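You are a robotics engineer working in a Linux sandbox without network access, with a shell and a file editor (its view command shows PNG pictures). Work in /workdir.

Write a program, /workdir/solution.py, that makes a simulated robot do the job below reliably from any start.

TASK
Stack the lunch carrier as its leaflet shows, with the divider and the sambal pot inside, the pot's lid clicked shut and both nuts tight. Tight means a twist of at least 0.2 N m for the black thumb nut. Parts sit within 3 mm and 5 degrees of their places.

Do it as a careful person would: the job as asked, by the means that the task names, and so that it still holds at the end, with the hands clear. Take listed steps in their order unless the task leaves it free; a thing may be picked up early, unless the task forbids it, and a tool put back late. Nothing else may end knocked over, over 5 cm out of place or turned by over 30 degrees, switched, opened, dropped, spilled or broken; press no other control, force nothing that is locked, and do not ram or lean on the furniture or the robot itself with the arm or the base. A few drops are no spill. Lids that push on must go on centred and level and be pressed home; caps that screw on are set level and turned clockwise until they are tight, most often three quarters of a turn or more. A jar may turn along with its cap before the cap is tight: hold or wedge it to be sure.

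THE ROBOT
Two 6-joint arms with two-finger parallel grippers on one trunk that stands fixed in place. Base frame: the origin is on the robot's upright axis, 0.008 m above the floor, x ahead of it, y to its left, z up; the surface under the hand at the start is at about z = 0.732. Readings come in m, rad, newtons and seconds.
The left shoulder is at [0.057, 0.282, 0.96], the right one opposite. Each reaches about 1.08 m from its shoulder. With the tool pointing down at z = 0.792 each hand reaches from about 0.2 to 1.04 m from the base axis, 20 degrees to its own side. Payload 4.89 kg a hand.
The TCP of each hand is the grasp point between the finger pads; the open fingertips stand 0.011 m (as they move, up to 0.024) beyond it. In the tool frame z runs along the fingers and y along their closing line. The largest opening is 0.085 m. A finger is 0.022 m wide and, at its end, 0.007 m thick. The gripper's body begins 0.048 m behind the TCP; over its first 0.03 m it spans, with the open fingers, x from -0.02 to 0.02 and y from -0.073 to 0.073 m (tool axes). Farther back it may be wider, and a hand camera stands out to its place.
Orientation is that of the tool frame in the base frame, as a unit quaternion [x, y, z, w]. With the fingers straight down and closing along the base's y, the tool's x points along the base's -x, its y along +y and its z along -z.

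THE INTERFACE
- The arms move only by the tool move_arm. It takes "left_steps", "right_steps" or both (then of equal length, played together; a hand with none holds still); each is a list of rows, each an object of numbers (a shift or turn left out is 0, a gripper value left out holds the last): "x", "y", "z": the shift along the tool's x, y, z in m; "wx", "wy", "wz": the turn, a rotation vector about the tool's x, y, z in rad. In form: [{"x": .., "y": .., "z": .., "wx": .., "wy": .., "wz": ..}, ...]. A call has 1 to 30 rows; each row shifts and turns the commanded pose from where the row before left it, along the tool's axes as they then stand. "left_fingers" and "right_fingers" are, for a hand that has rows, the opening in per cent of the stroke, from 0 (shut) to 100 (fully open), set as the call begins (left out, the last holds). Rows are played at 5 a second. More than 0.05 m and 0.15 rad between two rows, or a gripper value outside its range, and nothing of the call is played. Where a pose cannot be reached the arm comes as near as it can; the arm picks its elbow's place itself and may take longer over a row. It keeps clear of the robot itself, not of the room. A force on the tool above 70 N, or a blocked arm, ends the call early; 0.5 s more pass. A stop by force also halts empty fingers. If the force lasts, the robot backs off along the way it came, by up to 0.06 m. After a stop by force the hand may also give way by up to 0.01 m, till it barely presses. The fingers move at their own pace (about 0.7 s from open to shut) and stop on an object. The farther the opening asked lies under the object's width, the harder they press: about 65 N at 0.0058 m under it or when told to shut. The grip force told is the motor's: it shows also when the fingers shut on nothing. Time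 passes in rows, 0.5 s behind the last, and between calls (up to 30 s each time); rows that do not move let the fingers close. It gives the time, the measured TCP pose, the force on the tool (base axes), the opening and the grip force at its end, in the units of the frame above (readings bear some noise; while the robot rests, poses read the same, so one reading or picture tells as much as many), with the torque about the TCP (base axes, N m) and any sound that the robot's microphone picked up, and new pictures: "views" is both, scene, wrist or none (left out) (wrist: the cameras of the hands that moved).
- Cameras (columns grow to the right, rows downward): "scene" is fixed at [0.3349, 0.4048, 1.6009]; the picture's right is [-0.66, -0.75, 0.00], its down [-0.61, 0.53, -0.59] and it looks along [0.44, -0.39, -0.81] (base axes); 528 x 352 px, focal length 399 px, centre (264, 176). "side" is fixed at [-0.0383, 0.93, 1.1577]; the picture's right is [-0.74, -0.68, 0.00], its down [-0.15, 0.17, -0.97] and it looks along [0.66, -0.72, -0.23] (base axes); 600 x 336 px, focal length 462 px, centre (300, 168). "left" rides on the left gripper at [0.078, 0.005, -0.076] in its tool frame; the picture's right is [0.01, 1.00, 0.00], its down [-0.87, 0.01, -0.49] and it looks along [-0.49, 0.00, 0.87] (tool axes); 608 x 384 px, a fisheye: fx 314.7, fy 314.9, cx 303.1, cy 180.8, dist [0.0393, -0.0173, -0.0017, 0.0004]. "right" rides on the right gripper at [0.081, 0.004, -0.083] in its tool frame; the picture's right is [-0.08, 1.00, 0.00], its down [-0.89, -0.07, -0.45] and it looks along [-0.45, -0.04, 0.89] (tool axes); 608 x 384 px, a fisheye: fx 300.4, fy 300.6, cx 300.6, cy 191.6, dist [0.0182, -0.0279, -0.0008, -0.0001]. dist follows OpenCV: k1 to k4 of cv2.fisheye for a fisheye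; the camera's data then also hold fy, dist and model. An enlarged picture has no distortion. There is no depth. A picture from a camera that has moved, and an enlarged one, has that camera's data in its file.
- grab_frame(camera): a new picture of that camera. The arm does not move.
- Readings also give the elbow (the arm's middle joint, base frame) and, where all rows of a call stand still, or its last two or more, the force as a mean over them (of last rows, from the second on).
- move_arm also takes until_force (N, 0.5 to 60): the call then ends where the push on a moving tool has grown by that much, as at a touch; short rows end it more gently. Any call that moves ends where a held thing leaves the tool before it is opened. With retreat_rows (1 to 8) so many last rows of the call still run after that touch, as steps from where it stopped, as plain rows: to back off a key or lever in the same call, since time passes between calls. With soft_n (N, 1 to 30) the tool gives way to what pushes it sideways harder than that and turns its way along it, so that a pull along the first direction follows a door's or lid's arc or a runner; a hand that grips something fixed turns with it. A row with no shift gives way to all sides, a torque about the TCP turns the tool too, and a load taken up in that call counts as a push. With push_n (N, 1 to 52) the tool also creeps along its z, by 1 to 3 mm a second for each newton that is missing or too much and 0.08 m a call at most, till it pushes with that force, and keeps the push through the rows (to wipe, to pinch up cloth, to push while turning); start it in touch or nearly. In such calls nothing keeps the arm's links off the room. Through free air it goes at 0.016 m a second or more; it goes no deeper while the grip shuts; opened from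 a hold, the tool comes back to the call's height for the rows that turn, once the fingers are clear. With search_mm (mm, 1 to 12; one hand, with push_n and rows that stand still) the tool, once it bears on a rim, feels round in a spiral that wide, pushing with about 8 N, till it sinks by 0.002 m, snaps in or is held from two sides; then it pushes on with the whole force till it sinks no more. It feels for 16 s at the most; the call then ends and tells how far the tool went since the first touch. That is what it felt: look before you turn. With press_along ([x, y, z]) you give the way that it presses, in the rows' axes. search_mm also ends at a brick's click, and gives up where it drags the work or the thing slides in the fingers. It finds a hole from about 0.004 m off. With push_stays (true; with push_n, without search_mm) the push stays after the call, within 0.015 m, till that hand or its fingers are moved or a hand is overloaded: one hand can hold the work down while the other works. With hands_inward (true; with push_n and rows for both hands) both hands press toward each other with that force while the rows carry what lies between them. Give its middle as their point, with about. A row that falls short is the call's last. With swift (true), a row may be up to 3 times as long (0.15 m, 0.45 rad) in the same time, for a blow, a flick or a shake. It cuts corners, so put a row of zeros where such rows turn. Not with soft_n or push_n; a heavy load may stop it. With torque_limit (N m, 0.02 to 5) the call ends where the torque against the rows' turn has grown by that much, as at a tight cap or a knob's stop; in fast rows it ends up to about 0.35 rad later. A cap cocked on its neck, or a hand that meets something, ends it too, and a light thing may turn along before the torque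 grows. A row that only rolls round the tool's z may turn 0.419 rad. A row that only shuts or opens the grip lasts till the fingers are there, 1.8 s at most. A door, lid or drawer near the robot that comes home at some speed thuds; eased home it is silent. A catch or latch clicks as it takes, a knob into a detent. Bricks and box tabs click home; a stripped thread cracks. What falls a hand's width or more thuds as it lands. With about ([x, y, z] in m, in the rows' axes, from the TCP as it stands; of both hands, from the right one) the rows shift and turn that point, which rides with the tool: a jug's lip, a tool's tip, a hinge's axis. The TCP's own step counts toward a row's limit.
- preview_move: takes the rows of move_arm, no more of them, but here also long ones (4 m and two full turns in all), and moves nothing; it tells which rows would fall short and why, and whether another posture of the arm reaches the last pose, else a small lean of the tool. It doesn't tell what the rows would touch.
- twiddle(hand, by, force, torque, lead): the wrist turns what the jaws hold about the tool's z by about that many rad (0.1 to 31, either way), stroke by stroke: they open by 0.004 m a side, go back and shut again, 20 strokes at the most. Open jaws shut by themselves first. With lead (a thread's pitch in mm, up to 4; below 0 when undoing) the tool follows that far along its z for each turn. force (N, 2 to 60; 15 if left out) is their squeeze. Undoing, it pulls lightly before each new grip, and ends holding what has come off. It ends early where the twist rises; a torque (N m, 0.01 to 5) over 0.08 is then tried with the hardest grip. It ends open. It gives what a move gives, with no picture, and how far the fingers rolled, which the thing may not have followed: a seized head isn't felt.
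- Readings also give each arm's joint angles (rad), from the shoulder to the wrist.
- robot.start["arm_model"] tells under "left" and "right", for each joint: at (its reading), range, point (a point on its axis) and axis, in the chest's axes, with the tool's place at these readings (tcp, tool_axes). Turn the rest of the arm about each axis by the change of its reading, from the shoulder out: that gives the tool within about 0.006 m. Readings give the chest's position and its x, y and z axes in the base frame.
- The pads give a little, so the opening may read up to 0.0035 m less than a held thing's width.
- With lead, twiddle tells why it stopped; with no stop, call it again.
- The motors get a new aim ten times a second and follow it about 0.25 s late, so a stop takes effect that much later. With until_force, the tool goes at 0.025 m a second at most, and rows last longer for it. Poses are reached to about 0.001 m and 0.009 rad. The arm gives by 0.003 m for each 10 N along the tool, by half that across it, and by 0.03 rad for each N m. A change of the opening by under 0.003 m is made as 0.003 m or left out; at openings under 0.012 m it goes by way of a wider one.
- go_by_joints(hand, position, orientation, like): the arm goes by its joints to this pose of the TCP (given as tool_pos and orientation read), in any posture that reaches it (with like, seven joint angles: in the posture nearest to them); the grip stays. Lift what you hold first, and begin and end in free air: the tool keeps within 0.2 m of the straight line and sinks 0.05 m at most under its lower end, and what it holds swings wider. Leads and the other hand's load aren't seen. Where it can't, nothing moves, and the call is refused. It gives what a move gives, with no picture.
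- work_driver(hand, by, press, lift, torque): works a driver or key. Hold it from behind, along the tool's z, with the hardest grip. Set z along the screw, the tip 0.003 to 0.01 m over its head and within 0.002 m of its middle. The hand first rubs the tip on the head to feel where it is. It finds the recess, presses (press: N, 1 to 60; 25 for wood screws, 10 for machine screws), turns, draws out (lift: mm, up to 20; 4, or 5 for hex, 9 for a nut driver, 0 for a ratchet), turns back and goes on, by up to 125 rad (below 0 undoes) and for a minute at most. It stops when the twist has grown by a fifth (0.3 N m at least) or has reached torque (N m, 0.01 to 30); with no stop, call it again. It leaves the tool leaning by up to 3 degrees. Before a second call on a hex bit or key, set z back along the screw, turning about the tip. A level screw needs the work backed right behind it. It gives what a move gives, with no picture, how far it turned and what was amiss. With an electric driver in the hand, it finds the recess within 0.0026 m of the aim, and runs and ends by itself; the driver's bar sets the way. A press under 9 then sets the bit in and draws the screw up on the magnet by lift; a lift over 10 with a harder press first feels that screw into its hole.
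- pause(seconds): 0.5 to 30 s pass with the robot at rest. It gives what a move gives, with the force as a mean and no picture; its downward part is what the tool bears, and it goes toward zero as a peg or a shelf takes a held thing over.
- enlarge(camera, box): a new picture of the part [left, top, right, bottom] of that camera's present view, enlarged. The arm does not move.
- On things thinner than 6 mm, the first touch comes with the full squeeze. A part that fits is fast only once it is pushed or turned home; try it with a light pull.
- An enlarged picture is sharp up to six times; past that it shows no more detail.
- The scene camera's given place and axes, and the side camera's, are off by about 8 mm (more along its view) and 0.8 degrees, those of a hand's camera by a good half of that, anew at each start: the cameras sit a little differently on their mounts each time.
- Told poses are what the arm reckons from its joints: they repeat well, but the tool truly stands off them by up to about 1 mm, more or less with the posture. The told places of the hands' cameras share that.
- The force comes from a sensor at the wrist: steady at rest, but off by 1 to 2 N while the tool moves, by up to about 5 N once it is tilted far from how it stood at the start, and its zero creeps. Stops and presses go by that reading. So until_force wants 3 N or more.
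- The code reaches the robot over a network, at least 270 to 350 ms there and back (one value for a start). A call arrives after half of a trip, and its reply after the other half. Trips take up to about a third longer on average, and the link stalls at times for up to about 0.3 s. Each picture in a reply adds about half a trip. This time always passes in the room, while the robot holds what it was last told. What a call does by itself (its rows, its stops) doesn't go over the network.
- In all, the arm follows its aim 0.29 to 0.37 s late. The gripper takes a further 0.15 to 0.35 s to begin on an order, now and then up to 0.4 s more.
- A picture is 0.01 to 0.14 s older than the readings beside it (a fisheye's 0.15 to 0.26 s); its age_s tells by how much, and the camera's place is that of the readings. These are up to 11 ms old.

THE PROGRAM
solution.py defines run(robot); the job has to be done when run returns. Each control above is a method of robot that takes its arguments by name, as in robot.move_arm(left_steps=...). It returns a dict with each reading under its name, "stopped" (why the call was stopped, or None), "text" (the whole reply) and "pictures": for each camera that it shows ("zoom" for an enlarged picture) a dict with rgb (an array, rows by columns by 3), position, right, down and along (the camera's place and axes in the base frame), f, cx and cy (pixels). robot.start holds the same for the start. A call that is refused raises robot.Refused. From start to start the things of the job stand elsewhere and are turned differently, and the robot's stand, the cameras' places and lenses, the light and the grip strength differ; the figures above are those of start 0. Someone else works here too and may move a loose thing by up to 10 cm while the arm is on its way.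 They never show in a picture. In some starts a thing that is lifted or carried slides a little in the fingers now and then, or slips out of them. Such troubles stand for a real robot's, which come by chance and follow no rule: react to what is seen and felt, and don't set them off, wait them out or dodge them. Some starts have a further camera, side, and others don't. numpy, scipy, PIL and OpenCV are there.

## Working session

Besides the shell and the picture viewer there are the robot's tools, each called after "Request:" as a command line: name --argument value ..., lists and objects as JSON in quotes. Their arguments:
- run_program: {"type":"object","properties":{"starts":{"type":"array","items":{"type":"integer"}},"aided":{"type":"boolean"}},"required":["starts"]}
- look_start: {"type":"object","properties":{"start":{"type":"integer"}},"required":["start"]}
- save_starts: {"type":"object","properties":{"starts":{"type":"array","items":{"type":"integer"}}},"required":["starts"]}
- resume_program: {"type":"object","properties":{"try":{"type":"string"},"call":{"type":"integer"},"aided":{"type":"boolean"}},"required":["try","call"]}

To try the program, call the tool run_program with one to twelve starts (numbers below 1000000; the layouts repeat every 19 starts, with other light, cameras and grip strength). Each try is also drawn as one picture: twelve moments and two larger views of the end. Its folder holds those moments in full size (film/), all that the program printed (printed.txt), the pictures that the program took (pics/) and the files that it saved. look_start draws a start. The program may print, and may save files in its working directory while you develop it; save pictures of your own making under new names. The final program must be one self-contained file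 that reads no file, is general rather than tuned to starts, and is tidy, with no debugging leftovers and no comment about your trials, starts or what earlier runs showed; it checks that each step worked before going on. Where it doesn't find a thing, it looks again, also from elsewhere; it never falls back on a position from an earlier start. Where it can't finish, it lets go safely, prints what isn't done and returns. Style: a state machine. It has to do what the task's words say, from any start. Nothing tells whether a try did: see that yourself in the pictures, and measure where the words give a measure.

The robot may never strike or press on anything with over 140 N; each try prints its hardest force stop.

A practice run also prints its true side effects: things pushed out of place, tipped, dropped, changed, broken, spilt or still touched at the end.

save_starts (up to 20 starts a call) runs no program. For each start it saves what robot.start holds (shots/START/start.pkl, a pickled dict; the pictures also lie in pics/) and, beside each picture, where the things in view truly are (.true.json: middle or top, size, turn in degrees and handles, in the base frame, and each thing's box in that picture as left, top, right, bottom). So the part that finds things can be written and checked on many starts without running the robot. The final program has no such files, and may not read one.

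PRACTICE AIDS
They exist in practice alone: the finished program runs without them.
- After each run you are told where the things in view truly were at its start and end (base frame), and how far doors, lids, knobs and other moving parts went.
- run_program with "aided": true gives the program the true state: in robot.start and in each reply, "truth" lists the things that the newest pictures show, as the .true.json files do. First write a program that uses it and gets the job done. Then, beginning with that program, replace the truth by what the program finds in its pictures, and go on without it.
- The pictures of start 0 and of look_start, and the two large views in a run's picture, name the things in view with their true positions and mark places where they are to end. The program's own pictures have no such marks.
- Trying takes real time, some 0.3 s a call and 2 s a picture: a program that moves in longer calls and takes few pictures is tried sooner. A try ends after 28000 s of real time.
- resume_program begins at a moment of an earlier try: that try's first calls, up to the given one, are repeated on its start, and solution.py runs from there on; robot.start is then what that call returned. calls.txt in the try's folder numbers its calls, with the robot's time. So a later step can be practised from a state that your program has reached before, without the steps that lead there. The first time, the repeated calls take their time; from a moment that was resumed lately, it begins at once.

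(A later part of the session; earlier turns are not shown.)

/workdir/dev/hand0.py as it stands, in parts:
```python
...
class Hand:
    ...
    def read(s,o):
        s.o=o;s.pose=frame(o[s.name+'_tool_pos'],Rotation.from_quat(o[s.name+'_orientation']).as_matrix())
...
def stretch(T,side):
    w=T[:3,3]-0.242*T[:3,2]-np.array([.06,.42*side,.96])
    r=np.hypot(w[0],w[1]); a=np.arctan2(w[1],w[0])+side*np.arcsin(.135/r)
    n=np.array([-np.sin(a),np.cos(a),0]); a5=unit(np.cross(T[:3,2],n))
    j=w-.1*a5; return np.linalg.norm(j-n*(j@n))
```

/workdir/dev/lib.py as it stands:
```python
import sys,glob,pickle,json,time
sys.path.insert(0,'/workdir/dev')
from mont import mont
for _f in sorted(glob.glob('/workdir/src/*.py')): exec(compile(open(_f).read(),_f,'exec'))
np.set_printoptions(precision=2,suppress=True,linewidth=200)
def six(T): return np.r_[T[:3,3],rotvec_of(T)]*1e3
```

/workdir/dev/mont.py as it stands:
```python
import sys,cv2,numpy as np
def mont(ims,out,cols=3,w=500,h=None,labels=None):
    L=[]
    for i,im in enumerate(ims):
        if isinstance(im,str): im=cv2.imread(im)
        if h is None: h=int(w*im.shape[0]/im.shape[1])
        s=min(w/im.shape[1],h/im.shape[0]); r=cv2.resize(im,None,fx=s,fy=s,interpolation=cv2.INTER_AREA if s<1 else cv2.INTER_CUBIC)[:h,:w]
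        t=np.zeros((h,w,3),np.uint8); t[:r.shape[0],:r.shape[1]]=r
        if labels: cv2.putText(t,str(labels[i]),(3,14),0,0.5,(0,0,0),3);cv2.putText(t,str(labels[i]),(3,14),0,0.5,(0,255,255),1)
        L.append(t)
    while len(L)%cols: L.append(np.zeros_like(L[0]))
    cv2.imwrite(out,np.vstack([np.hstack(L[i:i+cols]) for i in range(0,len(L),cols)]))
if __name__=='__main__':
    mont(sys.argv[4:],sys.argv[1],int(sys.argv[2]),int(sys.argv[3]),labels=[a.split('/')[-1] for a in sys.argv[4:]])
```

Request:
run_program --starts '[0,20,21,22,23,24,25,26,27,28]' --aided true

```text
start 0: the program ran to its end; ended at 159 s after 106 calls; force stops 0; side effects: none; picture: runs/005_start0/film.png
truly, at the start (base frame, m): green tin middle [0.782, 0.053, 0.82], turned -163.0 degrees; blue divider middle [0.999, -0.291, 0.762], turned 117.0 degrees; yellow tin middle [0.63, 0.248, 0.77], turned -141.0 degrees; sambal pot middle [0.684, -0.034, 0.747], turned -163.0 degrees; red tin middle [0.842, 0.27, 0.77], turned -117.0 degrees; green lid middle [0.959, -0.171, 0.754], turned -59.0 degrees; carrying handle middle [0.862, -0.191, 0.768], turned 123.0 degrees; orange lid middle [0.812, -0.226, 0.747], turned 141.0 degrees; black thumb nut middle [0.86, -0.267, 0.749], turned -28.0 degrees; black thumb nut middle [0.73, -0.378, 0.739], turned 11.0 degrees; tin board middle [0.777, 0.281, 0.737], turned -93.0 degrees; lid board middle [0.916, -0.217, 0.743], turned -69.0 degrees; checked tea towel middle [0.735, 0.608, 0.754], its own corners [[0.698, 0.675, 0.733], [0.813, 0.686, 0.733], [0.746, 0.548, 0.733], [0.605, 0.562, 0.733]], 21% lying open
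truly, at the end (base frame, m): green tin middle [0.782, 0.053, 0.82], turned -163.0 degrees; blue divider middle [0.999, -0.291, 0.762], turned 117.0 degrees; yellow tin middle [0.63, 0.248, 0.77], turned -141.0 degrees; sambal pot middle [0.684, -0.034, 0.747], turned -163.0 degrees; red tin middle [0.842, 0.27, 0.77], turned -117.0 degrees; green lid middle [0.959, -0.171, 0.754], turned -59.0 degrees; carrying handle middle [0.862, -0.191, 0.768], turned 123.0 degrees; orange lid middle [0.812, -0.226, 0.747], turned 141.0 degrees; black thumb nut middle [0.86, -0.267, 0.749], turned -28.0 degrees; black thumb nut middle [0.73, -0.378, 0.739], turned 11.0 degrees; tin board middle [0.777, 0.281, 0.737], turned -93.0 degrees; checked tea towel middle [0.735, 0.608, 0.754], its own corners [[0.698, 0.675, 0.733], [0.813, 0.686, 0.733], [0.746, 0.548, 0.733], [0.605, 0.562, 0.733]], 21% lying open
short 0.01
short 0.046

start 20: the program ran to its end; ended at 155 s after 106 calls; force stops 0; side effects: none; picture: runs/005_start20/film.png
truly, at the start (base frame, m): green tin middle [0.626, 0.101, 0.836], turned -99.0 degrees; blue divider middle [0.77, -0.272, 0.778], turned 100.0 degrees; yellow tin middle [0.498, 0.371, 0.785], turned -137.0 degrees; sambal pot middle [0.479, -0.011, 0.762], turned -71.0 degrees; red tin middle [0.679, 0.423, 0.785], turned -80.0 degrees; green lid middle [0.743, -0.104, 0.769], turned -50.0 degrees; carrying handle middle [0.613, -0.126, 0.784], turned -75.0 degrees; orange lid middle [0.638, -0.283, 0.763], turned 79.0 degrees; black thumb nut middle [0.463, -0.266, 0.754], turned 102.0 degrees; black thumb nut middle [0.462, -0.21, 0.754], turned 103.0 degrees; lid board middle [0.669, -0.167, 0.759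], turned -75.0 degrees; tin board middle [0.603, 0.386, 0.752], turned -79.0 degrees; checked tea towel middle [0.604, 0.671, 0.77], its own corners [[0.576, 0.742, 0.748], [0.691, 0.737, 0.748], [0.606, 0.61, 0.748], [0.468, 0.644, 0.748]], 21% lying open
truly, at the end (base frame, m): green tin middle [0.626, 0.101, 0.836], turned -99.0 degrees; blue divider middle [0.77, -0.272, 0.778], turned 100.0 degrees; yellow tin middle [0.498, 0.371, 0.785], turned -137.0 degrees; sambal pot middle [0.479, -0.011, 0.762], turned -71.0 degrees; red tin middle [0.679, 0.423, 0.785], turned -80.0 degrees; green lid middle [0.743, -0.104, 0.769], turned -50.0 degrees; carrying handle middle [0.613, -0.126, 0.784], turned -75.0 degrees; orange lid middle [0.638, -0.283, 0.763], turned 79.0 degrees; black thumb nut middle [0.463, -0.266, 0.754], turned 102.0 degrees; black thumb nut middle [0.462, -0.21, 0.754], turned 103.0 degrees; tin board middle [0.603, 0.386, 0.752], turned -79.0 degrees; lid board middle [0.669, -0.167, 0.759], turned -75.0 degrees; checked tea towel middle [0.604, 0.671, 0.77], its own corners [[0.576, 0.742, 0.748], [0.691, 0.737, 0.748], [0.606, 0.61, 0.748], [0.468, 0.644, 0.748]], 21% lying open

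start 21: the program ran to its end; ended at 149 s after 103 calls; force stops 0; side effects: none; picture: runs/005_start21/film.png
truly, at the start (base frame, m): green tin middle [0.771, 0.032, 0.843], turned -107.0 degrees; blue divider middle [0.846, -0.4, 0.78], turned 90.0 degrees; yellow tin middle [0.679, 0.278, 0.786], turned 109.0 degrees; sambal pot middle [0.658, 0.013, 0.763], turned -82.0 degrees; red tin middle [0.839, 0.276, 0.786], turned -29.0 degrees; green lid middle [0.845, -0.233, 0.771], turned 75.0 degrees; carrying handle middle [0.741, -0.328, 0.786], turned 96.0 degrees; orange lid middle [0.646, -0.243, 0.763], turned -174.0 degrees; black thumb nut middle [0.583, -0.349, 0.755], turned 27.0 degrees; black thumb nut middle [0.631, -0.361, 0.765], turned 129.0 degrees; lid board middle [0.761, -0.297, 0.759], turned -89.0 degrees; tin board middle [0.767, 0.259, 0.751], turned -84.0 degrees
truly, at the end (base frame, m): green tin middle [0.771, 0.032, 0.843], turned -107.0 degrees; blue divider middle [0.846, -0.4, 0.78], turned 90.0 degrees; yellow tin middle [0.679, 0.278, 0.786], turned 109.0 degrees; sambal pot middle [0.658, 0.013, 0.763], turned -82.0 degrees; red tin middle [0.839, 0.276, 0.786], turned -29.0 degrees; green lid middle [0.845, -0.233, 0.771], turned 75.0 degrees; carrying handle middle [0.741, -0.328, 0.786], turned 96.0 degrees; orange lid middle [0.646, -0.243, 0.763], turned -174.0 degrees; black thumb nut middle [0.583, -0.349, 0.755], turned 27.0 degrees; black thumb nut middle [0.631, -0.361, 0.765], turned 129.0 degrees; lid board middle [0.761, -0.297, 0.759], turned -89.0 degrees; tin board middle [0.767, 0.259, 0.751], turned -84.0 degrees
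short 0.011
short 0.034

start 22: the program ran to its end; ended at 150 s after 102 calls; force stops 0; side effects: none; picture: runs/005_start22/film.png
truly, at the start (base frame, m): green tin middle [0.695, 0.03, 0.827], turned -61.0 degrees; blue divider middle [0.771, -0.344, 0.766], turned 98.0 degrees; yellow tin middle [0.671, 0.296, 0.773], turned -136.0 degrees; sambal pot middle [0.503, -0.09, 0.75], turned -52.0 degrees; red tin middle [0.507, 0.231, 0.773], turned 83.0 degrees; green lid middle [0.761, -0.237, 0.758], turned -127.0 degrees; carrying handle middle [0.632, -0.205, 0.773], turned 87.0 degrees; orange lid middle [0.563, -0.207, 0.751], turned 69.0 degrees; black thumb nut middle [0.518, -0.327, 0.742], turned -86.0 degrees; black thumb nut middle [0.587, -0.263, 0.752], turned 94.0 degrees; lid board middle [0.687, -0.242, 0.747], turned -82.0 degrees; tin board middle [0.583, 0.273, 0.739], turned -70.0 degrees; lunch carrier leaflet middle [0.917, 0.054, 0.867], turned -85.0 degrees; checked tea towel middle [0.619, 0.585, 0.757], its own corners [[0.59, 0.656, 0.736], [0.706, 0.651, 0.736], [0.621, 0.524, 0.736], [0.483, 0.557, 0.736]], 21% lying open
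truly, at the end (base frame, m): green tin middle [0.695, 0.03, 0.827], turned -61.0 degrees; blue divider middle [0.771, -0.344, 0.766], turned 98.0 degrees; yellow tin middle [0.671, 0.296, 0.773], turned -136.0 degrees; sambal pot middle [0.503, -0.09, 0.75], turned -52.0 degrees; red tin middle [0.507, 0.231, 0.773], turned 83.0 degrees; green lid middle [0.761, -0.237, 0.758], turned -127.0 degrees; carrying handle middle [0.632, -0.205, 0.773], turned 87.0 degrees; orange lid middle [0.563, -0.207, 0.751], turned 69.0 degrees; black thumb nut middle [0.518, -0.327, 0.742], turned -86.0 degrees; black thumb nut middle [0.587, -0.263, 0.752], turned 94.0 degrees; tin board middle [0.583, 0.273, 0.739], turned -70.0 degrees; lid board middle [0.687, -0.242, 0.747], turned -82.0 degrees; checked tea towel middle [0.619, 0.585, 0.757], its own corners [[0.59, 0.656, 0.736], [0.706, 0.651, 0.736], [0.621, 0.524, 0.736], [0.483, 0.557, 0.736]], 21% lying open

start 23: the program ran to its end; ended at 154 s after 105 calls; force stops 0; side effects: none; picture: runs/005_start23/film.png
truly, at the start (base frame, m): green tin middle [0.775, 0.032, 0.829], turned 13.0 degrees; blue divider middle [0.889, -0.357, 0.767], turned 99.0 degrees; yellow tin middle [0.56, 0.288, 0.774], turned -7.0 degrees; sambal pot middle [0.566, -0.065, 0.75], turned -66.0 degrees; red tin middle [0.752, 0.255, 0.774], turned 174.0 degrees; green lid middle [0.833, -0.18, 0.758], turned 54.0 degrees; carrying handle middle [0.738, -0.23, 0.773], turned 118.0 degrees; orange lid middle [0.671, -0.255, 0.751], turned -24.0 degrees; black thumb nut middle [0.576, -0.29, 0.742], turned -55.0 degrees; black thumb nut middle [0.669, -0.39, 0.752], turned -112.0 degrees; lid board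 middle [0.774, -0.257, 0.747], turned -73.0 degrees; tin board middle [0.684, 0.26, 0.739], turned -82.0 degrees
truly, at the end (base frame, m): green tin middle [0.775, 0.032, 0.829], turned 13.0 degrees; blue divider middle [0.889, -0.357, 0.767], turned 99.0 degrees; yellow tin middle [0.56, 0.288, 0.774], turned -7.0 degrees; sambal pot middle [0.566, -0.065, 0.75], turned -66.0 degrees; red tin middle [0.752, 0.255, 0.774], turned 174.0 degrees; green lid middle [0.833, -0.18, 0.758], turned 54.0 degrees; carrying handle middle [0.738, -0.23, 0.773], turned 118.0 degrees; orange lid middle [0.671, -0.255, 0.751], turned -24.0 degrees; black thumb nut middle [0.576, -0.29, 0.742], turned -55.0 degrees; black thumb nut middle [0.669, -0.39, 0.752], turned -112.0 degrees; tin board middle [0.684, 0.26, 0.739], turned -82.0 degrees; checked tea towel middle [0.642, 0.572, 0.757], its own corners [[0.607, 0.641, 0.735], [0.723, 0.647, 0.735], [0.65, 0.512, 0.735], [0.509, 0.533, 0.735]], 21% lying open; lid board middle [0.774, -0.257, 0.747], turned -73.0 degrees
short 0.012
short 0.032

start 24: the program ran to its end; ended at 154 s after 105 calls; force stops 0; side effects: none; picture: runs/005_start24/film.png
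truly, at the start (base frame, m): green tin middle [0.742, 0.056, 0.828], turned 87.0 degrees; blue divider middle [0.873, -0.358, 0.764], turned 98.0 degrees; yellow tin middle [0.606, 0.253, 0.772], turned 45.0 degrees; sambal pot middle [0.629, -0.103, 0.752], turned 94.0 degrees; red tin middle [0.824, 0.31, 0.772], turned -15.0 degrees; green lid middle [0.838, -0.164, 0.755], turned 145.0 degrees; carrying handle middle [0.716, -0.218, 0.771], turned 105.0 degrees; orange lid middle [0.671, -0.236, 0.747], turned 2.0 degrees; black thumb nut middle [0.6, -0.341, 0.738], turned -86.0 degrees; black thumb nut middle [0.735, -0.339, 0.749], turned -174.0 degrees; tin board middle [0.739, 0.282, 0.736], turned -84.0 degrees; lid board middle [0.778, -0.241, 0.743], turned -77.0 degrees; checked tea towel middle [0.732, 0.587, 0.753], its own corners [[0.704, 0.658, 0.731], [0.819, 0.654, 0.731], [0.735, 0.526, 0.731], [0.597, 0.558, 0.731]], 21% lying open
truly, at the end (base frame, m): green tin middle [0.742, 0.056, 0.828], turned 87.0 degrees; blue divider middle [0.873, -0.358, 0.764], turned 98.0 degrees; yellow tin middle [0.606, 0.253, 0.772], turned 45.0 degrees; sambal pot middle [0.629, -0.103, 0.752], turned 94.0 degrees; red tin middle [0.824, 0.31, 0.772], turned -15.0 degrees; green lid middle [0.838, -0.164, 0.755], turned 145.0 degrees; carrying handle middle [0.716, -0.218, 0.771], turned 105.0 degrees; orange lid middle [0.671, -0.236, 0.747], turned 2.0 degrees; black thumb nut middle [0.6, -0.341, 0.738], turned -86.0 degrees; black thumb nut middle [0.735, -0.339, 0.749], turned -174.0 degrees; tin board middle [0.739, 0.282, 0.736], turned -84.0 degrees; lid board middle [0.778, -0.241, 0.743], turned -77.0 degrees; checked tea towel middle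 [0.732, 0.587, 0.753], its own corners [[0.704, 0.658, 0.731], [0.819, 0.654, 0.731], [0.735, 0.526, 0.731], [0.597, 0.558, 0.731]], 21% lying open
short 0.018

start 25: the program ran to its end; ended at 149 s after 104 calls; force stops 0; side effects: none; picture: runs/005_start25/film.png
truly, at the start (base frame, m): green tin middle [0.784, -0.062, 0.843], turned 167.0 degrees; blue divider middle [0.712, -0.476, 0.782], turned 69.0 degrees; yellow tin middle [0.657, 0.189, 0.79], turned -71.0 degrees; sambal pot middle [0.606, -0.127, 0.765], turned 60.0 degrees; red tin middle [0.865, 0.164, 0.79], turned -87.0 degrees; green lid middle [0.75, -0.32, 0.773], turned 12.0 degrees; carrying handle middle [0.65, -0.279, 0.788], turned 61.0 degrees; orange lid middle [0.564, -0.267, 0.766], turned 67.0 degrees; black thumb nut middle [0.55, -0.315, 0.768], turned -165.0 degrees; black thumb nut middle [0.53, -0.419, 0.768], turned -153.0 degrees; lid board middle [0.682, -0.342, 0.762], turned -103.0 degrees; tin board middle [0.796, 0.164, 0.755], turned -101.0 degrees; lunch carrier leaflet middle [1.016, -0.126, 0.882], turned -102.0 degrees
truly, at the end (base frame, m): green tin middle [0.784, -0.062, 0.843], turned 167.0 degrees; blue divider middle [0.712, -0.476, 0.782], turned 69.0 degrees; yellow tin middle [0.657, 0.189, 0.79], turned -71.0 degrees; sambal pot middle [0.606, -0.127, 0.765], turned 60.0 degrees; red tin middle [0.865, 0.164, 0.79], turned -87.0 degrees; green lid middle [0.75, -0.32, 0.773], turned 12.0 degrees; carrying handle middle [0.65, -0.279, 0.788], turned 61.0 degrees; orange lid middle [0.564, -0.267, 0.766], turned 67.0 degrees; black thumb nut middle [0.55, -0.315, 0.768], turned -165.0 degrees; black thumb nut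 middle [0.53, -0.419, 0.768], turned -153.0 degrees; lid board middle [0.682, -0.342, 0.762], turned -103.0 degrees; tin board middle [0.796, 0.164, 0.755], turned -101.0 degrees
short 0.043
short 0.015

start 26: the program ran to its end; ended at 156 s after 106 calls; force stops 0; side effects: none; picture: runs/005_start26/film.png
truly, at the start (base frame, m): green tin middle [0.668, 0.025, 0.833], turned -98.0 degrees; blue divider middle [0.813, -0.324, 0.768], turned -79.0 degrees; yellow tin middle [0.735, 0.327, 0.775], turned 153.0 degrees; sambal pot middle [0.57, -0.048, 0.751], turned -127.0 degrees; red tin middle [0.548, 0.253, 0.775], turned -31.0 degrees; green lid middle [0.785, -0.18, 0.759], turned 93.0 degrees; carrying handle middle [0.557, -0.177, 0.772], turned 40.0 degrees; orange lid middle [0.709, -0.315, 0.752], turned 179.0 degrees; black thumb nut middle [0.592, -0.29, 0.753], turned -149.0 degrees; black thumb nut middle [0.512, -0.321, 0.743], turned -36.0 degrees; tin board middle [0.678, 0.276, 0.739], turned -71.0 degrees; lid board middle [0.716, -0.222, 0.747], turned -78.0 degrees; checked tea towel middle [0.703, 0.586, 0.757], its own corners [[0.679, 0.659, 0.736], [0.794, 0.647, 0.736], [0.702, 0.525, 0.736], [0.566, 0.566, 0.736]], 21% lying open; lunch carrier leaflet middle [0.97, 0.039, 0.867], turned -89.0 degrees
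truly, at the end (base frame, m): green tin middle [0.668, 0.025, 0.833], turned -98.0 degrees; blue divider middle [0.813, -0.324, 0.768], turned -79.0 degrees; yellow tin middle [0.735, 0.327, 0.775], turned 153.0 degrees; sambal pot middle [0.57, -0.048, 0.751], turned -127.0 degrees; red tin middle [0.548, 0.253, 0.775], turned -31.0 degrees; green lid middle [0.785, -0.18, 0.759], turned 93.0 degrees; carrying handle middle [0.557, -0.177, 0.772], turned 40.0 degrees; orange lid middle [0.709, -0.315, 0.752], turned 179.0 degrees; black thumb nut middle [0.592, -0.29, 0.753], turned -149.0 degrees; black thumb nut middle [0.512, -0.321, 0.743], turned -36.0 degrees; tin board middle [0.678, 0.276, 0.739], turned -71.0 degrees; lid board middle [0.716, -0.222, 0.747], turned -78.0 degrees; checked tea towel middle [0.703, 0.586, 0.757], its own corners [[0.679, 0.659, 0.736], [0.794, 0.647, 0.736], [0.702, 0.525, 0.736], [0.566, 0.566, 0.736]], 21% lying open

start 27: the program ran to its end; ended at 158 s after 106 calls; force stops 0; side effects: none; picture: runs/005_start27/film.png
truly, at the start (base frame, m): green tin middle [0.727, 0.029, 0.832], turned 25.0 degrees; blue divider middle [0.813, -0.262, 0.775], turned 95.0 degrees; yellow tin middle [0.706, 0.33, 0.783], turned 172.0 degrees; sambal pot middle [0.578, 0.06, 0.759], turned 151.0 degrees; red tin middle [0.509, 0.284, 0.783], turned 134.0 degrees; green lid middle [0.805, -0.166, 0.766], turned 13.0 degrees; carrying handle middle [0.669, -0.167, 0.781], turned 102.0 degrees; orange lid middle [0.621, -0.237, 0.76], turned 49.0 degrees; black thumb nut middle [0.68, -0.273, 0.761], turned -13.0 degrees; black thumb nut middle [0.599, -0.29, 0.752], turned -6.0 degrees; lid board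 middle [0.739, -0.199, 0.756], turned -74.0 degrees; tin board middle [0.628, 0.297, 0.75], turned -82.0 degrees
truly, at the end (base frame, m): green tin middle [0.727, 0.029, 0.832], turned 25.0 degrees; blue divider middle [0.813, -0.262, 0.775], turned 95.0 degrees; yellow tin middle [0.706, 0.33, 0.783], turned 172.0 degrees; sambal pot middle [0.578, 0.06, 0.759], turned 151.0 degrees; red tin middle [0.509, 0.284, 0.783], turned 134.0 degrees; green lid middle [0.805, -0.166, 0.766], turned 13.0 degrees; carrying handle middle [0.669, -0.167, 0.781], turned 102.0 degrees; orange lid middle [0.621, -0.237, 0.76], turned 49.0 degrees; black thumb nut middle [0.68, -0.273, 0.761], turned -13.0 degrees; black thumb nut middle [0.599, -0.29, 0.752], turned -6.0 degrees; tin board middle [0.628, 0.297, 0.75], turned -82.0 degrees; checked tea towel middle [0.63, 0.603, 0.767], its own corners [[0.597, 0.672, 0.746], [0.713, 0.674, 0.746], [0.636, 0.542, 0.746], [0.496, 0.567, 0.746]], 21% lying open; lid board middle [0.739, -0.199, 0.756], turned -74.0 degrees
short 0.006

start 28: the program ran to its end; ended at 149 s after 105 calls; force stops 0; side effects: none; picture: runs/005_start28/film.png
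truly, at the start (base frame, m): green tin middle [0.73, 0.043, 0.835], turned -173.0 degrees; blue divider middle [0.828, -0.292, 0.771], turned 92.0 degrees; yellow tin middle [0.763, 0.371, 0.778], turned 98.0 degrees; sambal pot middle [0.534, 0.145, 0.754], turned -87.0 degrees; red tin middle [0.555, 0.342, 0.778], turned -168.0 degrees; green lid middle [0.777, -0.161, 0.762], turned 1.0 degrees; carrying handle middle [0.656, -0.176, 0.778], turned -72.0 degrees; orange lid middle [0.579, -0.237, 0.754], turned 36.0 degrees; black thumb nut middle [0.556, -0.335, 0.745], turned 25.0 degrees; black thumb nut middle [0.523, -0.281, 0.745], turned 112.0 degrees; lid board middle [0.71, -0.22, 0.75], turned -72.0 degrees; tin board middle [0.681, 0.372, 0.742], turned -76.0 degrees
truly, at the end (base frame, m): green tin middle [0.73, 0.043, 0.835], turned -173.0 degrees; blue divider middle [0.828, -0.292, 0.771], turned 92.0 degrees; yellow tin middle [0.763, 0.371, 0.778], turned 98.0 degrees; sambal pot middle [0.534, 0.145, 0.754], turned -87.0 degrees; red tin middle [0.555, 0.342, 0.778], turned -168.0 degrees; green lid middle [0.777, -0.161, 0.762], turned 1.0 degrees; carrying handle middle [0.656, -0.176, 0.778], turned -72.0 degrees; orange lid middle [0.579, -0.237, 0.754], turned 36.0 degrees; black thumb nut middle [0.556, -0.335, 0.745], turned 25.0 degrees; black thumb nut middle [0.523, -0.281, 0.745], turned 112.0 degrees; tin board middle [0.681, 0.372, 0.742], turned -76.0 degrees; lid board middle [0.71, -0.22, 0.75], turned -72.0 degrees; checked tea towel middle [0.683, 0.619, 0.76], its own corners [[0.656, 0.691, 0.738], [0.771, 0.683, 0.738], [0.684, 0.558, 0.738], [0.546, 0.595, 0.738]], 21% lying open
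short 0.014
```

```bash
cd /workdir; cat > /tmp/a.py <<'E'
exec(open('/workdir/dev/lib.py').read())
T,D=pickle.load(open('runs/005_start24/data.pkl','rb'))
D=[d for d in D if d['tag'].startswith('finger')][:3]
mont([(255*(d['pic']['rgb'][...,::-1]/255)**.6).astype(np.uint8) for d in D],'/tmp/m1.png',3,608,labels=[d['opening'] for d in D])
E
python3 /tmp/a.py
```

```text
(no output)
```

View /tmp/m1.png

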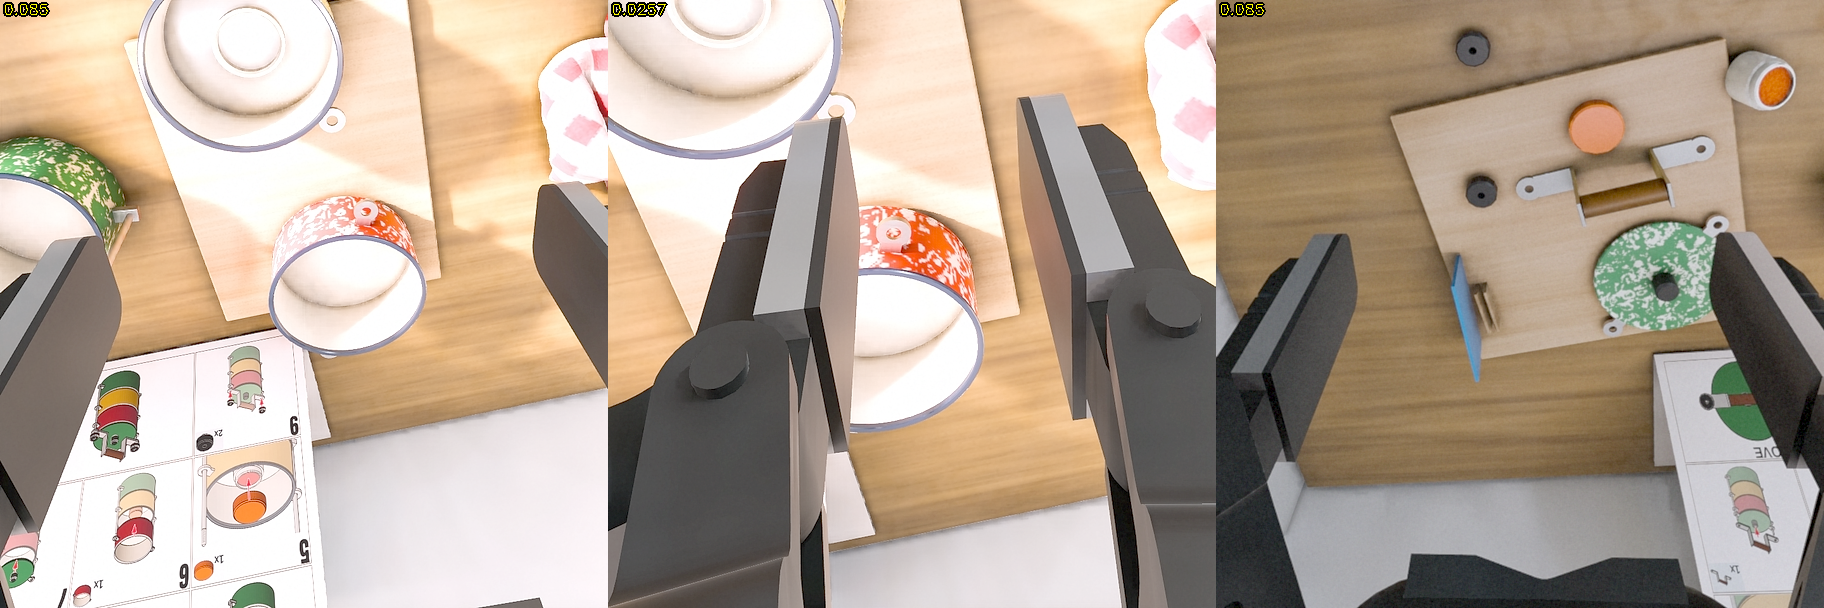

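```bash
cd /workdir
ls runs; cmp solution.py dev/collect.py && echo same
```

```text
002_start0
003_start0
004_start0
004_start5
005_start0
005_start20
005_start21
005_start22
005_start23
005_start24
005_start25
005_start26
005_start27
005_start28
same
```

Request:
run_program --starts '[29,30,31,32,33,34,35,36,37]' --aided true

```text
start 29: the program ran to its end; ended at 159 s after 108 calls; force stops 0; side effects: none; picture: runs/006_start29/film.png
truly, at the start (base frame, m): green tin middle [0.748, -0.045, 0.826], turned 53.0 degrees; blue divider middle [0.917, -0.368, 0.77], turned 81.0 degrees; yellow tin middle [0.853, 0.222, 0.777], turned -147.0 degrees; sambal pot middle [0.652, -0.139, 0.755], turned 109.0 degrees; red tin middle [0.665, 0.284, 0.777], turned -151.0 degrees; green lid middle [0.92, -0.25, 0.762], turned 40.0 degrees; carrying handle middle [0.805, -0.264, 0.776], turned -114.0 degrees; orange lid middle [0.758, -0.257, 0.756], turned 118.0 degrees; black thumb nut middle [0.68, -0.318, 0.748], turned 74.0 degrees; black thumb nut middle [0.793, -0.359, 0.757], turned -91.0 degrees; tin board middle [0.762, 0.212, 0.746], turned -87.0 degrees; lid board middle [0.846, -0.292, 0.752], turned -85.0 degrees; checked tea towel middle [0.725, 0.528, 0.763], its own corners [[0.689, 0.596, 0.742], [0.804, 0.603, 0.742], [0.734, 0.467, 0.742], [0.592, 0.486, 0.742]], 21% lying open
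truly, at the end (base frame, m): green tin middle [0.748, -0.045, 0.826], turned 53.0 degrees; blue divider middle [0.917, -0.368, 0.77], turned 81.0 degrees; yellow tin middle [0.853, 0.222, 0.777], turned -147.0 degrees; sambal pot middle [0.652, -0.139, 0.755], turned 109.0 degrees; red tin middle [0.665, 0.284, 0.777], turned -151.0 degrees; green lid middle [0.92, -0.25, 0.762], turned 40.0 degrees; carrying handle middle [0.805, -0.264, 0.776], turned -114.0 degrees; orange lid middle [0.758, -0.257, 0.756], turned 118.0 degrees; black thumb nut middle [0.68, -0.318, 0.748], turned 74.0 degrees; black thumb nut middle [0.793, -0.359, 0.757], turned -91.0 degrees; checked tea towel middle [0.725, 0.528, 0.763], its own corners [[0.689, 0.596, 0.742], [0.804, 0.603, 0.742], [0.734, 0.467, 0.742], [0.592, 0.486, 0.742]], 21% lying open; tin board middle [0.762, 0.212, 0.746], turned -87.0 degrees
short 0.017

start 30: the program ran to its end; ended at 154 s after 106 calls; force stops 0; side effects: none; picture: runs/006_start30/film.png
truly, at the start (base frame, m): green tin middle [0.83, -0.03, 0.842], turned -51.0 degrees; blue divider middle [0.974, -0.34, 0.779], turned 112.0 degrees; yellow tin middle [0.81, 0.316, 0.786], turned 159.0 degrees; sambal pot middle [0.679, -0.007, 0.763], turned 21.0 degrees; red tin middle [0.62, 0.189, 0.786], turned -153.0 degrees; green lid middle [0.946, -0.236, 0.77], turned -21.0 degrees; carrying handle middle [0.832, -0.255, 0.786], turned 112.0 degrees; orange lid middle [0.772, -0.272, 0.763], turned 20.0 degrees; black thumb nut middle [0.856, -0.375, 0.765], turned 52.0 degrees; black thumb nut middle [0.714, -0.347, 0.754], turned 157.0 degrees; tin board middle [0.741, 0.227, 0.751], turned -73.0 degrees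; lid board middle [0.879, -0.273, 0.759], turned -75.0 degrees
truly, at the end (base frame, m): green tin middle [0.83, -0.03, 0.842], turned -51.0 degrees; blue divider middle [0.974, -0.34, 0.779], turned 112.0 degrees; yellow tin middle [0.81, 0.316, 0.786], turned 159.0 degrees; sambal pot middle [0.679, -0.007, 0.763], turned 21.0 degrees; red tin middle [0.62, 0.189, 0.786], turned -153.0 degrees; green lid middle [0.946, -0.236, 0.77], turned -21.0 degrees; carrying handle middle [0.832, -0.255, 0.786], turned 112.0 degrees; orange lid middle [0.772, -0.272, 0.763], turned 20.0 degrees; black thumb nut middle [0.856, -0.375, 0.765], turned 52.0 degrees; black thumb nut middle [0.714, -0.347, 0.754], turned 157.0 degrees; checked tea towel middle [0.672, 0.524, 0.769], its own corners [[0.632, 0.589, 0.747], [0.746, 0.605, 0.747], [0.686, 0.465, 0.747], [0.543, 0.473, 0.747]], 21% lying open; tin board middle [0.741, 0.227, 0.751], turned -73.0 degrees
short 0.061
short 0.048
short 0.05

start 31: the program ran to its end; ended at 161 s after 109 calls; force stops 0; side effects: none; picture: runs/006_start31/film.png
truly, at the start (base frame, m): green tin middle [0.736, 0.059, 0.841], turned 87.0 degrees; blue divider middle [0.817, -0.338, 0.776], turned 92.0 degrees; yellow tin middle [0.771, 0.333, 0.784], turned -18.0 degrees; sambal pot middle [0.591, -0.025, 0.759], turned 144.0 degrees; red tin middle [0.636, 0.264, 0.784], turned -60.0 degrees; green lid middle [0.825, -0.159, 0.767], turned 38.0 degrees; carrying handle middle [0.714, -0.173, 0.783], turned 104.0 degrees; orange lid middle [0.626, -0.141, 0.76], turned 107.0 degrees; black thumb nut middle [0.568, -0.356, 0.75], turned -5.0 degrees; black thumb nut middle [0.607, -0.245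, 0.761], turned -154.0 degrees; tin board middle [0.702, 0.305, 0.748], turned -71.0 degrees; lid board middle [0.738, -0.22, 0.755], turned -88.0 degrees; checked tea towel middle [0.718, 0.603, 0.765], its own corners [[0.693, 0.675, 0.743], [0.808, 0.665, 0.743], [0.717, 0.542, 0.743], [0.581, 0.582, 0.743]], 21% lying open
truly, at the end (base frame, m): green tin middle [0.736, 0.059, 0.841], turned 87.0 degrees; blue divider middle [0.817, -0.338, 0.776], turned 92.0 degrees; yellow tin middle [0.771, 0.333, 0.784], turned -18.0 degrees; sambal pot middle [0.591, -0.025, 0.759], turned 144.0 degrees; red tin middle [0.636, 0.264, 0.784], turned -60.0 degrees; green lid middle [0.825, -0.159, 0.767], turned 38.0 degrees; carrying handle middle [0.714, -0.173, 0.783], turned 104.0 degrees; orange lid middle [0.626, -0.141, 0.76], turned 107.0 degrees; black thumb nut middle [0.568, -0.356, 0.75], turned -5.0 degrees; black thumb nut middle [0.607, -0.245, 0.761], turned -154.0 degrees; tin board middle [0.702, 0.305, 0.748], turned -71.0 degrees; lid board middle [0.738, -0.22, 0.755], turned -88.0 degrees; checked tea towel middle [0.718, 0.603, 0.765], its own corners [[0.693, 0.675, 0.743], [0.808, 0.665, 0.743], [0.717, 0.542, 0.743], [0.581, 0.582, 0.743]], 21% lying open
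short 0.022

start 32: the program ran to its end; ended at 153 s after 108 calls; force stops 0; side effects: none; picture: runs/006_start32/film.png
truly, at the start (base frame, m): green tin middle [0.767, 0.044, 0.836], turned -117.0 degrees; blue divider middle [0.88, -0.299, 0.778], turned 103.0 degrees; yellow tin middle [0.54, 0.252, 0.786], turned 68.0 degrees; sambal pot middle [0.604, 0.008, 0.762], turned 115.0 degrees; red tin middle [0.752, 0.307, 0.786], turned -78.0 degrees; green lid middle [0.857, -0.149, 0.769], turned -10.0 degrees; carrying handle middle [0.757, -0.193, 0.784], turned 129.0 degrees; orange lid middle [0.654, -0.166, 0.762], turned -153.0 degrees; black thumb nut middle [0.631, -0.274, 0.754], turned -165.0 degrees; black thumb nut middle [0.704, -0.331, 0.764], turned 41.0 degrees; tin board middle [0.671, 0.29, 0.752], turned -78.0 degrees; checked tea towel middle [0.642, 0.595, 0.769], its own corners [[0.606, 0.663, 0.748], [0.721, 0.67, 0.748], [0.651, 0.535, 0.748], [0.509, 0.553, 0.748]], 21% lying open; lid board middle [0.792, -0.222, 0.759], turned -77.0 degrees
truly, at the end (base frame, m): green tin middle [0.767, 0.044, 0.836], turned -117.0 degrees; blue divider middle [0.88, -0.299, 0.778], turned 103.0 degrees; yellow tin middle [0.54, 0.252, 0.786], turned 68.0 degrees; sambal pot middle [0.604, 0.008, 0.762], turned 115.0 degrees; red tin middle [0.752, 0.307, 0.786], turned -78.0 degrees; green lid middle [0.857, -0.149, 0.769], turned -10.0 degrees; carrying handle middle [0.757, -0.193, 0.784], turned 129.0 degrees; orange lid middle [0.654, -0.166, 0.762], turned -153.0 degrees; black thumb nut middle [0.631, -0.274, 0.754], turned -165.0 degrees; black thumb nut middle [0.704, -0.331, 0.764], turned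 41.0 degrees; tin board middle [0.671, 0.29, 0.752], turned -78.0 degrees; checked tea towel middle [0.642, 0.595, 0.769], its own corners [[0.606, 0.663, 0.748], [0.721, 0.67, 0.748], [0.651, 0.535, 0.748], [0.509, 0.553, 0.748]], 21% lying open; lid board middle [0.792, -0.222, 0.759], turned -77.0 degrees
short 0.007
short 0.04

start 33: the program ran to its end; ended at 159 s after 107 calls; force stops 0; side effects: none; picture: runs/006_start33/film.png
truly, at the start (base frame, m): green tin middle [0.611, 0.052, 0.824], turned -78.0 degrees; blue divider middle [0.742, -0.351, 0.765], turned 108.0 degrees; yellow tin middle [0.528, 0.276, 0.773], turned -30.0 degrees; sambal pot middle [0.504, -0.024, 0.75], turned 107.0 degrees; red tin middle [0.681, 0.305, 0.773], turned -98.0 degrees; green lid middle [0.773, -0.201, 0.757], turned -143.0 degrees; carrying handle middle [0.648, -0.197, 0.771], turned 102.0 degrees; orange lid middle [0.577, -0.179, 0.75], turned 29.0 degrees; black thumb nut middle [0.625, -0.312, 0.752], turned -82.0 degrees; black thumb nut middle [0.486, -0.266, 0.742], turned -45.0 degrees; lid board middle [0.687, -0.256, 0.746], turned -90.0 degrees; tin board middle [0.6, 0.306, 0.74], turned -81.0 degrees
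truly, at the end (base frame, m): green tin middle [0.611, 0.052, 0.824], turned -78.0 degrees; blue divider middle [0.742, -0.351, 0.765], turned 108.0 degrees; yellow tin middle [0.528, 0.276, 0.773], turned -30.0 degrees; sambal pot middle [0.504, -0.024, 0.75], turned 107.0 degrees; red tin middle [0.681, 0.305, 0.773], turned -98.0 degrees; green lid middle [0.773, -0.201, 0.757], turned -143.0 degrees; carrying handle middle [0.648, -0.197, 0.771], turned 102.0 degrees; orange lid middle [0.577, -0.179, 0.75], turned 29.0 degrees; black thumb nut middle [0.625, -0.312, 0.752], turned -82.0 degrees; black thumb nut middle [0.486, -0.266, 0.742], turned -45.0 degrees; tin board middle [0.6, 0.306, 0.74], turned -81.0 degrees; lid board middle [0.687, -0.256, 0.746], turned -90.0 degrees; checked tea towel middle [0.625, 0.582, 0.757], its own corners [[0.596, 0.653, 0.736], [0.711, 0.649, 0.736], [0.628, 0.521, 0.736], [0.489, 0.553, 0.736]], 21% lying open

start 34: the program ran to its end; ended at 149 s after 104 calls; force stops 0; side effects: none; picture: runs/006_start34/film.png
truly, at the start (base frame, m): green tin middle [0.811, -0.006, 0.822], turned 62.0 degrees; blue divider middle [0.826, -0.329, 0.764], turned 105.0 degrees; yellow tin middle [0.674, 0.286, 0.771], turned -171.0 degrees; sambal pot middle [0.572, 0.04, 0.749], turned -91.0 degrees; red tin middle [0.856, 0.271, 0.771], turned -13.0 degrees; green lid middle [0.783, -0.197, 0.756], turned -164.0 degrees; carrying handle middle [0.678, -0.237, 0.77], turned 101.0 degrees; orange lid middle [0.622, -0.251, 0.749], turned 126.0 degrees; black thumb nut middle [0.535, -0.245, 0.741], turned -76.0 degrees; black thumb nut middle [0.589, -0.32, 0.741], turned 81.0 degrees;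 tin board middle [0.77, 0.268, 0.739], turned -94.0 degrees; lid board middle [0.744, -0.261, 0.745], turned -79.0 degrees
truly, at the end (base frame, m): green tin middle [0.811, -0.006, 0.822], turned 62.0 degrees; blue divider middle [0.826, -0.329, 0.764], turned 105.0 degrees; yellow tin middle [0.674, 0.286, 0.771], turned -171.0 degrees; sambal pot middle [0.572, 0.04, 0.749], turned -91.0 degrees; red tin middle [0.856, 0.271, 0.771], turned -13.0 degrees; green lid middle [0.783, -0.197, 0.756], turned -164.0 degrees; carrying handle middle [0.678, -0.237, 0.77], turned 101.0 degrees; orange lid middle [0.622, -0.251, 0.749], turned 126.0 degrees; black thumb nut middle [0.535, -0.245, 0.741], turned -76.0 degrees; black thumb nut middle [0.589, -0.32, 0.741], turned 81.0 degrees; lid board middle [0.744, -0.261, 0.745], turned -79.0 degrees; tin board middle [0.77, 0.268, 0.739], turned -94.0 degrees
short 0.042
short 0.043

start 35: the program ran to its end; ended at 162 s after 105 calls; force stops 0; side effects: none; picture: runs/006_start35/film.png
truly, at the start (base frame, m): green tin middle [0.772, 0.076, 0.838], turned 93.0 degrees; blue divider middle [0.864, -0.311, 0.778], turned 103.0 degrees; yellow tin middle [0.593, 0.268, 0.785], turned 121.0 degrees; sambal pot middle [0.572, -0.042, 0.762], turned 157.0 degrees; red tin middle [0.797, 0.342, 0.785], turned -119.0 degrees; green lid middle [0.851, -0.137, 0.769], turned -65.0 degrees; carrying handle middle [0.715, -0.156, 0.784], turned 86.0 degrees; orange lid middle [0.643, -0.144, 0.762], turned 43.0 degrees; black thumb nut middle [0.729, -0.311, 0.764], turned -108.0 degrees; black thumb nut middle [0.612, -0.263, 0.754], turned 32.0 degrees; lid board middle [0.782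, -0.202, 0.758], turned -75.0 degrees; tin board middle [0.725, 0.307, 0.751], turned -81.0 degrees
truly, at the end (base frame, m): green tin middle [0.772, 0.076, 0.838], turned 93.0 degrees; blue divider middle [0.864, -0.311, 0.778], turned 103.0 degrees; yellow tin middle [0.593, 0.268, 0.785], turned 121.0 degrees; sambal pot middle [0.572, -0.042, 0.762], turned 157.0 degrees; red tin middle [0.797, 0.342, 0.785], turned -119.0 degrees; green lid middle [0.851, -0.137, 0.769], turned -65.0 degrees; carrying handle middle [0.715, -0.156, 0.784], turned 86.0 degrees; orange lid middle [0.643, -0.144, 0.762], turned 43.0 degrees; black thumb nut middle [0.729, -0.311, 0.764], turned -108.0 degrees; black thumb nut middle [0.612, -0.263, 0.754], turned 32.0 degrees; tin board middle [0.725, 0.307, 0.751], turned -81.0 degrees; lid board middle [0.782, -0.202, 0.758], turned -75.0 degrees; checked tea towel middle [0.709, 0.627, 0.769], its own corners [[0.679, 0.697, 0.747], [0.794, 0.696, 0.747], [0.714, 0.566, 0.747], [0.574, 0.595, 0.747]], 21% lying open
short 0.005
short 0.056

start 36: the program ran to its end; ended at 149 s after 105 calls; force stops 0; side effects: none; picture: runs/006_start36/film.png
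truly, at the start (base frame, m): green tin middle [0.715, 0.008, 0.843], turned -107.0 degrees; blue divider middle [0.742, -0.351, 0.778], turned 90.0 degrees; yellow tin middle [0.548, 0.286, 0.783], turned 21.0 degrees; sambal pot middle [0.505, -0.09, 0.761], turned 137.0 degrees; red tin middle [0.771, 0.254, 0.785], turned -127.0 degrees; green lid middle [0.726, -0.211, 0.769], turned 110.0 degrees; carrying handle middle [0.616, -0.236, 0.785], turned 128.0 degrees; orange lid middle [0.525, -0.286, 0.762], turned 131.0 degrees; black thumb nut middle [0.618, -0.356, 0.763], turned -132.0 degrees; black thumb nut middle [0.46, -0.332, 0.753], turned 18.0 degrees; lid board middle [0.649, -0.269, 0.758], turned -75.0 degrees; tin board middle [0.709, 0.237, 0.75], turned -95.0 degrees
truly, at the end (base frame, m): green tin middle [0.715, 0.008, 0.843], turned -107.0 degrees; blue divider middle [0.742, -0.351, 0.778], turned 90.0 degrees; yellow tin middle [0.548, 0.286, 0.783], turned 21.0 degrees; sambal pot middle [0.505, -0.09, 0.761], turned 137.0 degrees; red tin middle [0.771, 0.254, 0.785], turned -127.0 degrees; green lid middle [0.726, -0.211, 0.769], turned 110.0 degrees; carrying handle middle [0.616, -0.236, 0.785], turned 128.0 degrees; orange lid middle [0.525, -0.286, 0.762], turned 131.0 degrees; black thumb nut middle [0.618, -0.356, 0.763], turned -132.0 degrees; black thumb nut middle [0.46, -0.332, 0.753], turned 18.0 degrees; lid board middle [0.649, -0.269, 0.758], turned -75.0 degrees; tin board middle [0.709, 0.237, 0.75], turned -95.0 degrees; checked tea towel middle [0.744, 0.567, 0.767], its own corners [[0.728, 0.642, 0.746], [0.841, 0.618, 0.746], [0.737, 0.506, 0.746], [0.606, 0.562, 0.746]], 21% lying open

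start 37: the program ran to its end; ended at 157 s after 104 calls; force stops 0; side effects: none; picture: runs/006_start37/film.png
truly, at the start (base frame, m): green tin middle [0.813, 0.06, 0.837], turned -163.0 degrees; blue divider middle [0.922, -0.309, 0.773], turned 105.0 degrees; yellow tin middle [0.776, 0.327, 0.781], turned 154.0 degrees; sambal pot middle [0.604, 0.067, 0.756], turned -15.0 degrees; red tin middle [0.569, 0.29, 0.781], turned 62.0 degrees; green lid middle [0.907, -0.177, 0.764], turned 64.0 degrees; carrying handle middle [0.703, -0.167, 0.78], turned -169.0 degrees; orange lid middle [0.71, -0.257, 0.756], turned -44.0 degrees; black thumb nut middle [0.646, -0.347, 0.747], turned -35.0 degrees; black thumb nut middle [0.792, -0.357, 0.758], turned -143.0 degrees; tin board middle [0.706, 0.279, 0.745], turned -72.0 degrees; lid board middle [0.834, -0.236, 0.752], turned -73.0 degrees; checked tea towel middle [0.687, 0.579, 0.762], its own corners [[0.652, 0.648, 0.74], [0.767, 0.653, 0.74], [0.695, 0.519, 0.74], [0.554, 0.539, 0.74]], 21% lying open
truly, at the end (base frame, m): green tin middle [0.813, 0.06, 0.837], turned -163.0 degrees; blue divider middle [0.922, -0.309, 0.773], turned 105.0 degrees; yellow tin middle [0.776, 0.327, 0.781], turned 154.0 degrees; sambal pot middle [0.604, 0.067, 0.756], turned -15.0 degrees; red tin middle [0.569, 0.29, 0.781], turned 62.0 degrees; green lid middle [0.907, -0.177, 0.764], turned 64.0 degrees; carrying handle middle [0.703, -0.167, 0.78], turned -169.0 degrees; orange lid middle [0.71, -0.257, 0.756], turned -44.0 degrees; black thumb nut middle [0.646, -0.347, 0.747], turned -35.0 degrees; black thumb nut middle [0.792, -0.357, 0.758], turned -143.0 degrees; tin board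 middle [0.706, 0.279, 0.745], turned -72.0 degrees; checked tea towel middle [0.687, 0.579, 0.762], its own corners [[0.652, 0.648, 0.74], [0.767, 0.653, 0.74], [0.695, 0.519, 0.74], [0.554, 0.539, 0.74]], 21% lying open
short 0.027
short 0.075
short 0.016
```

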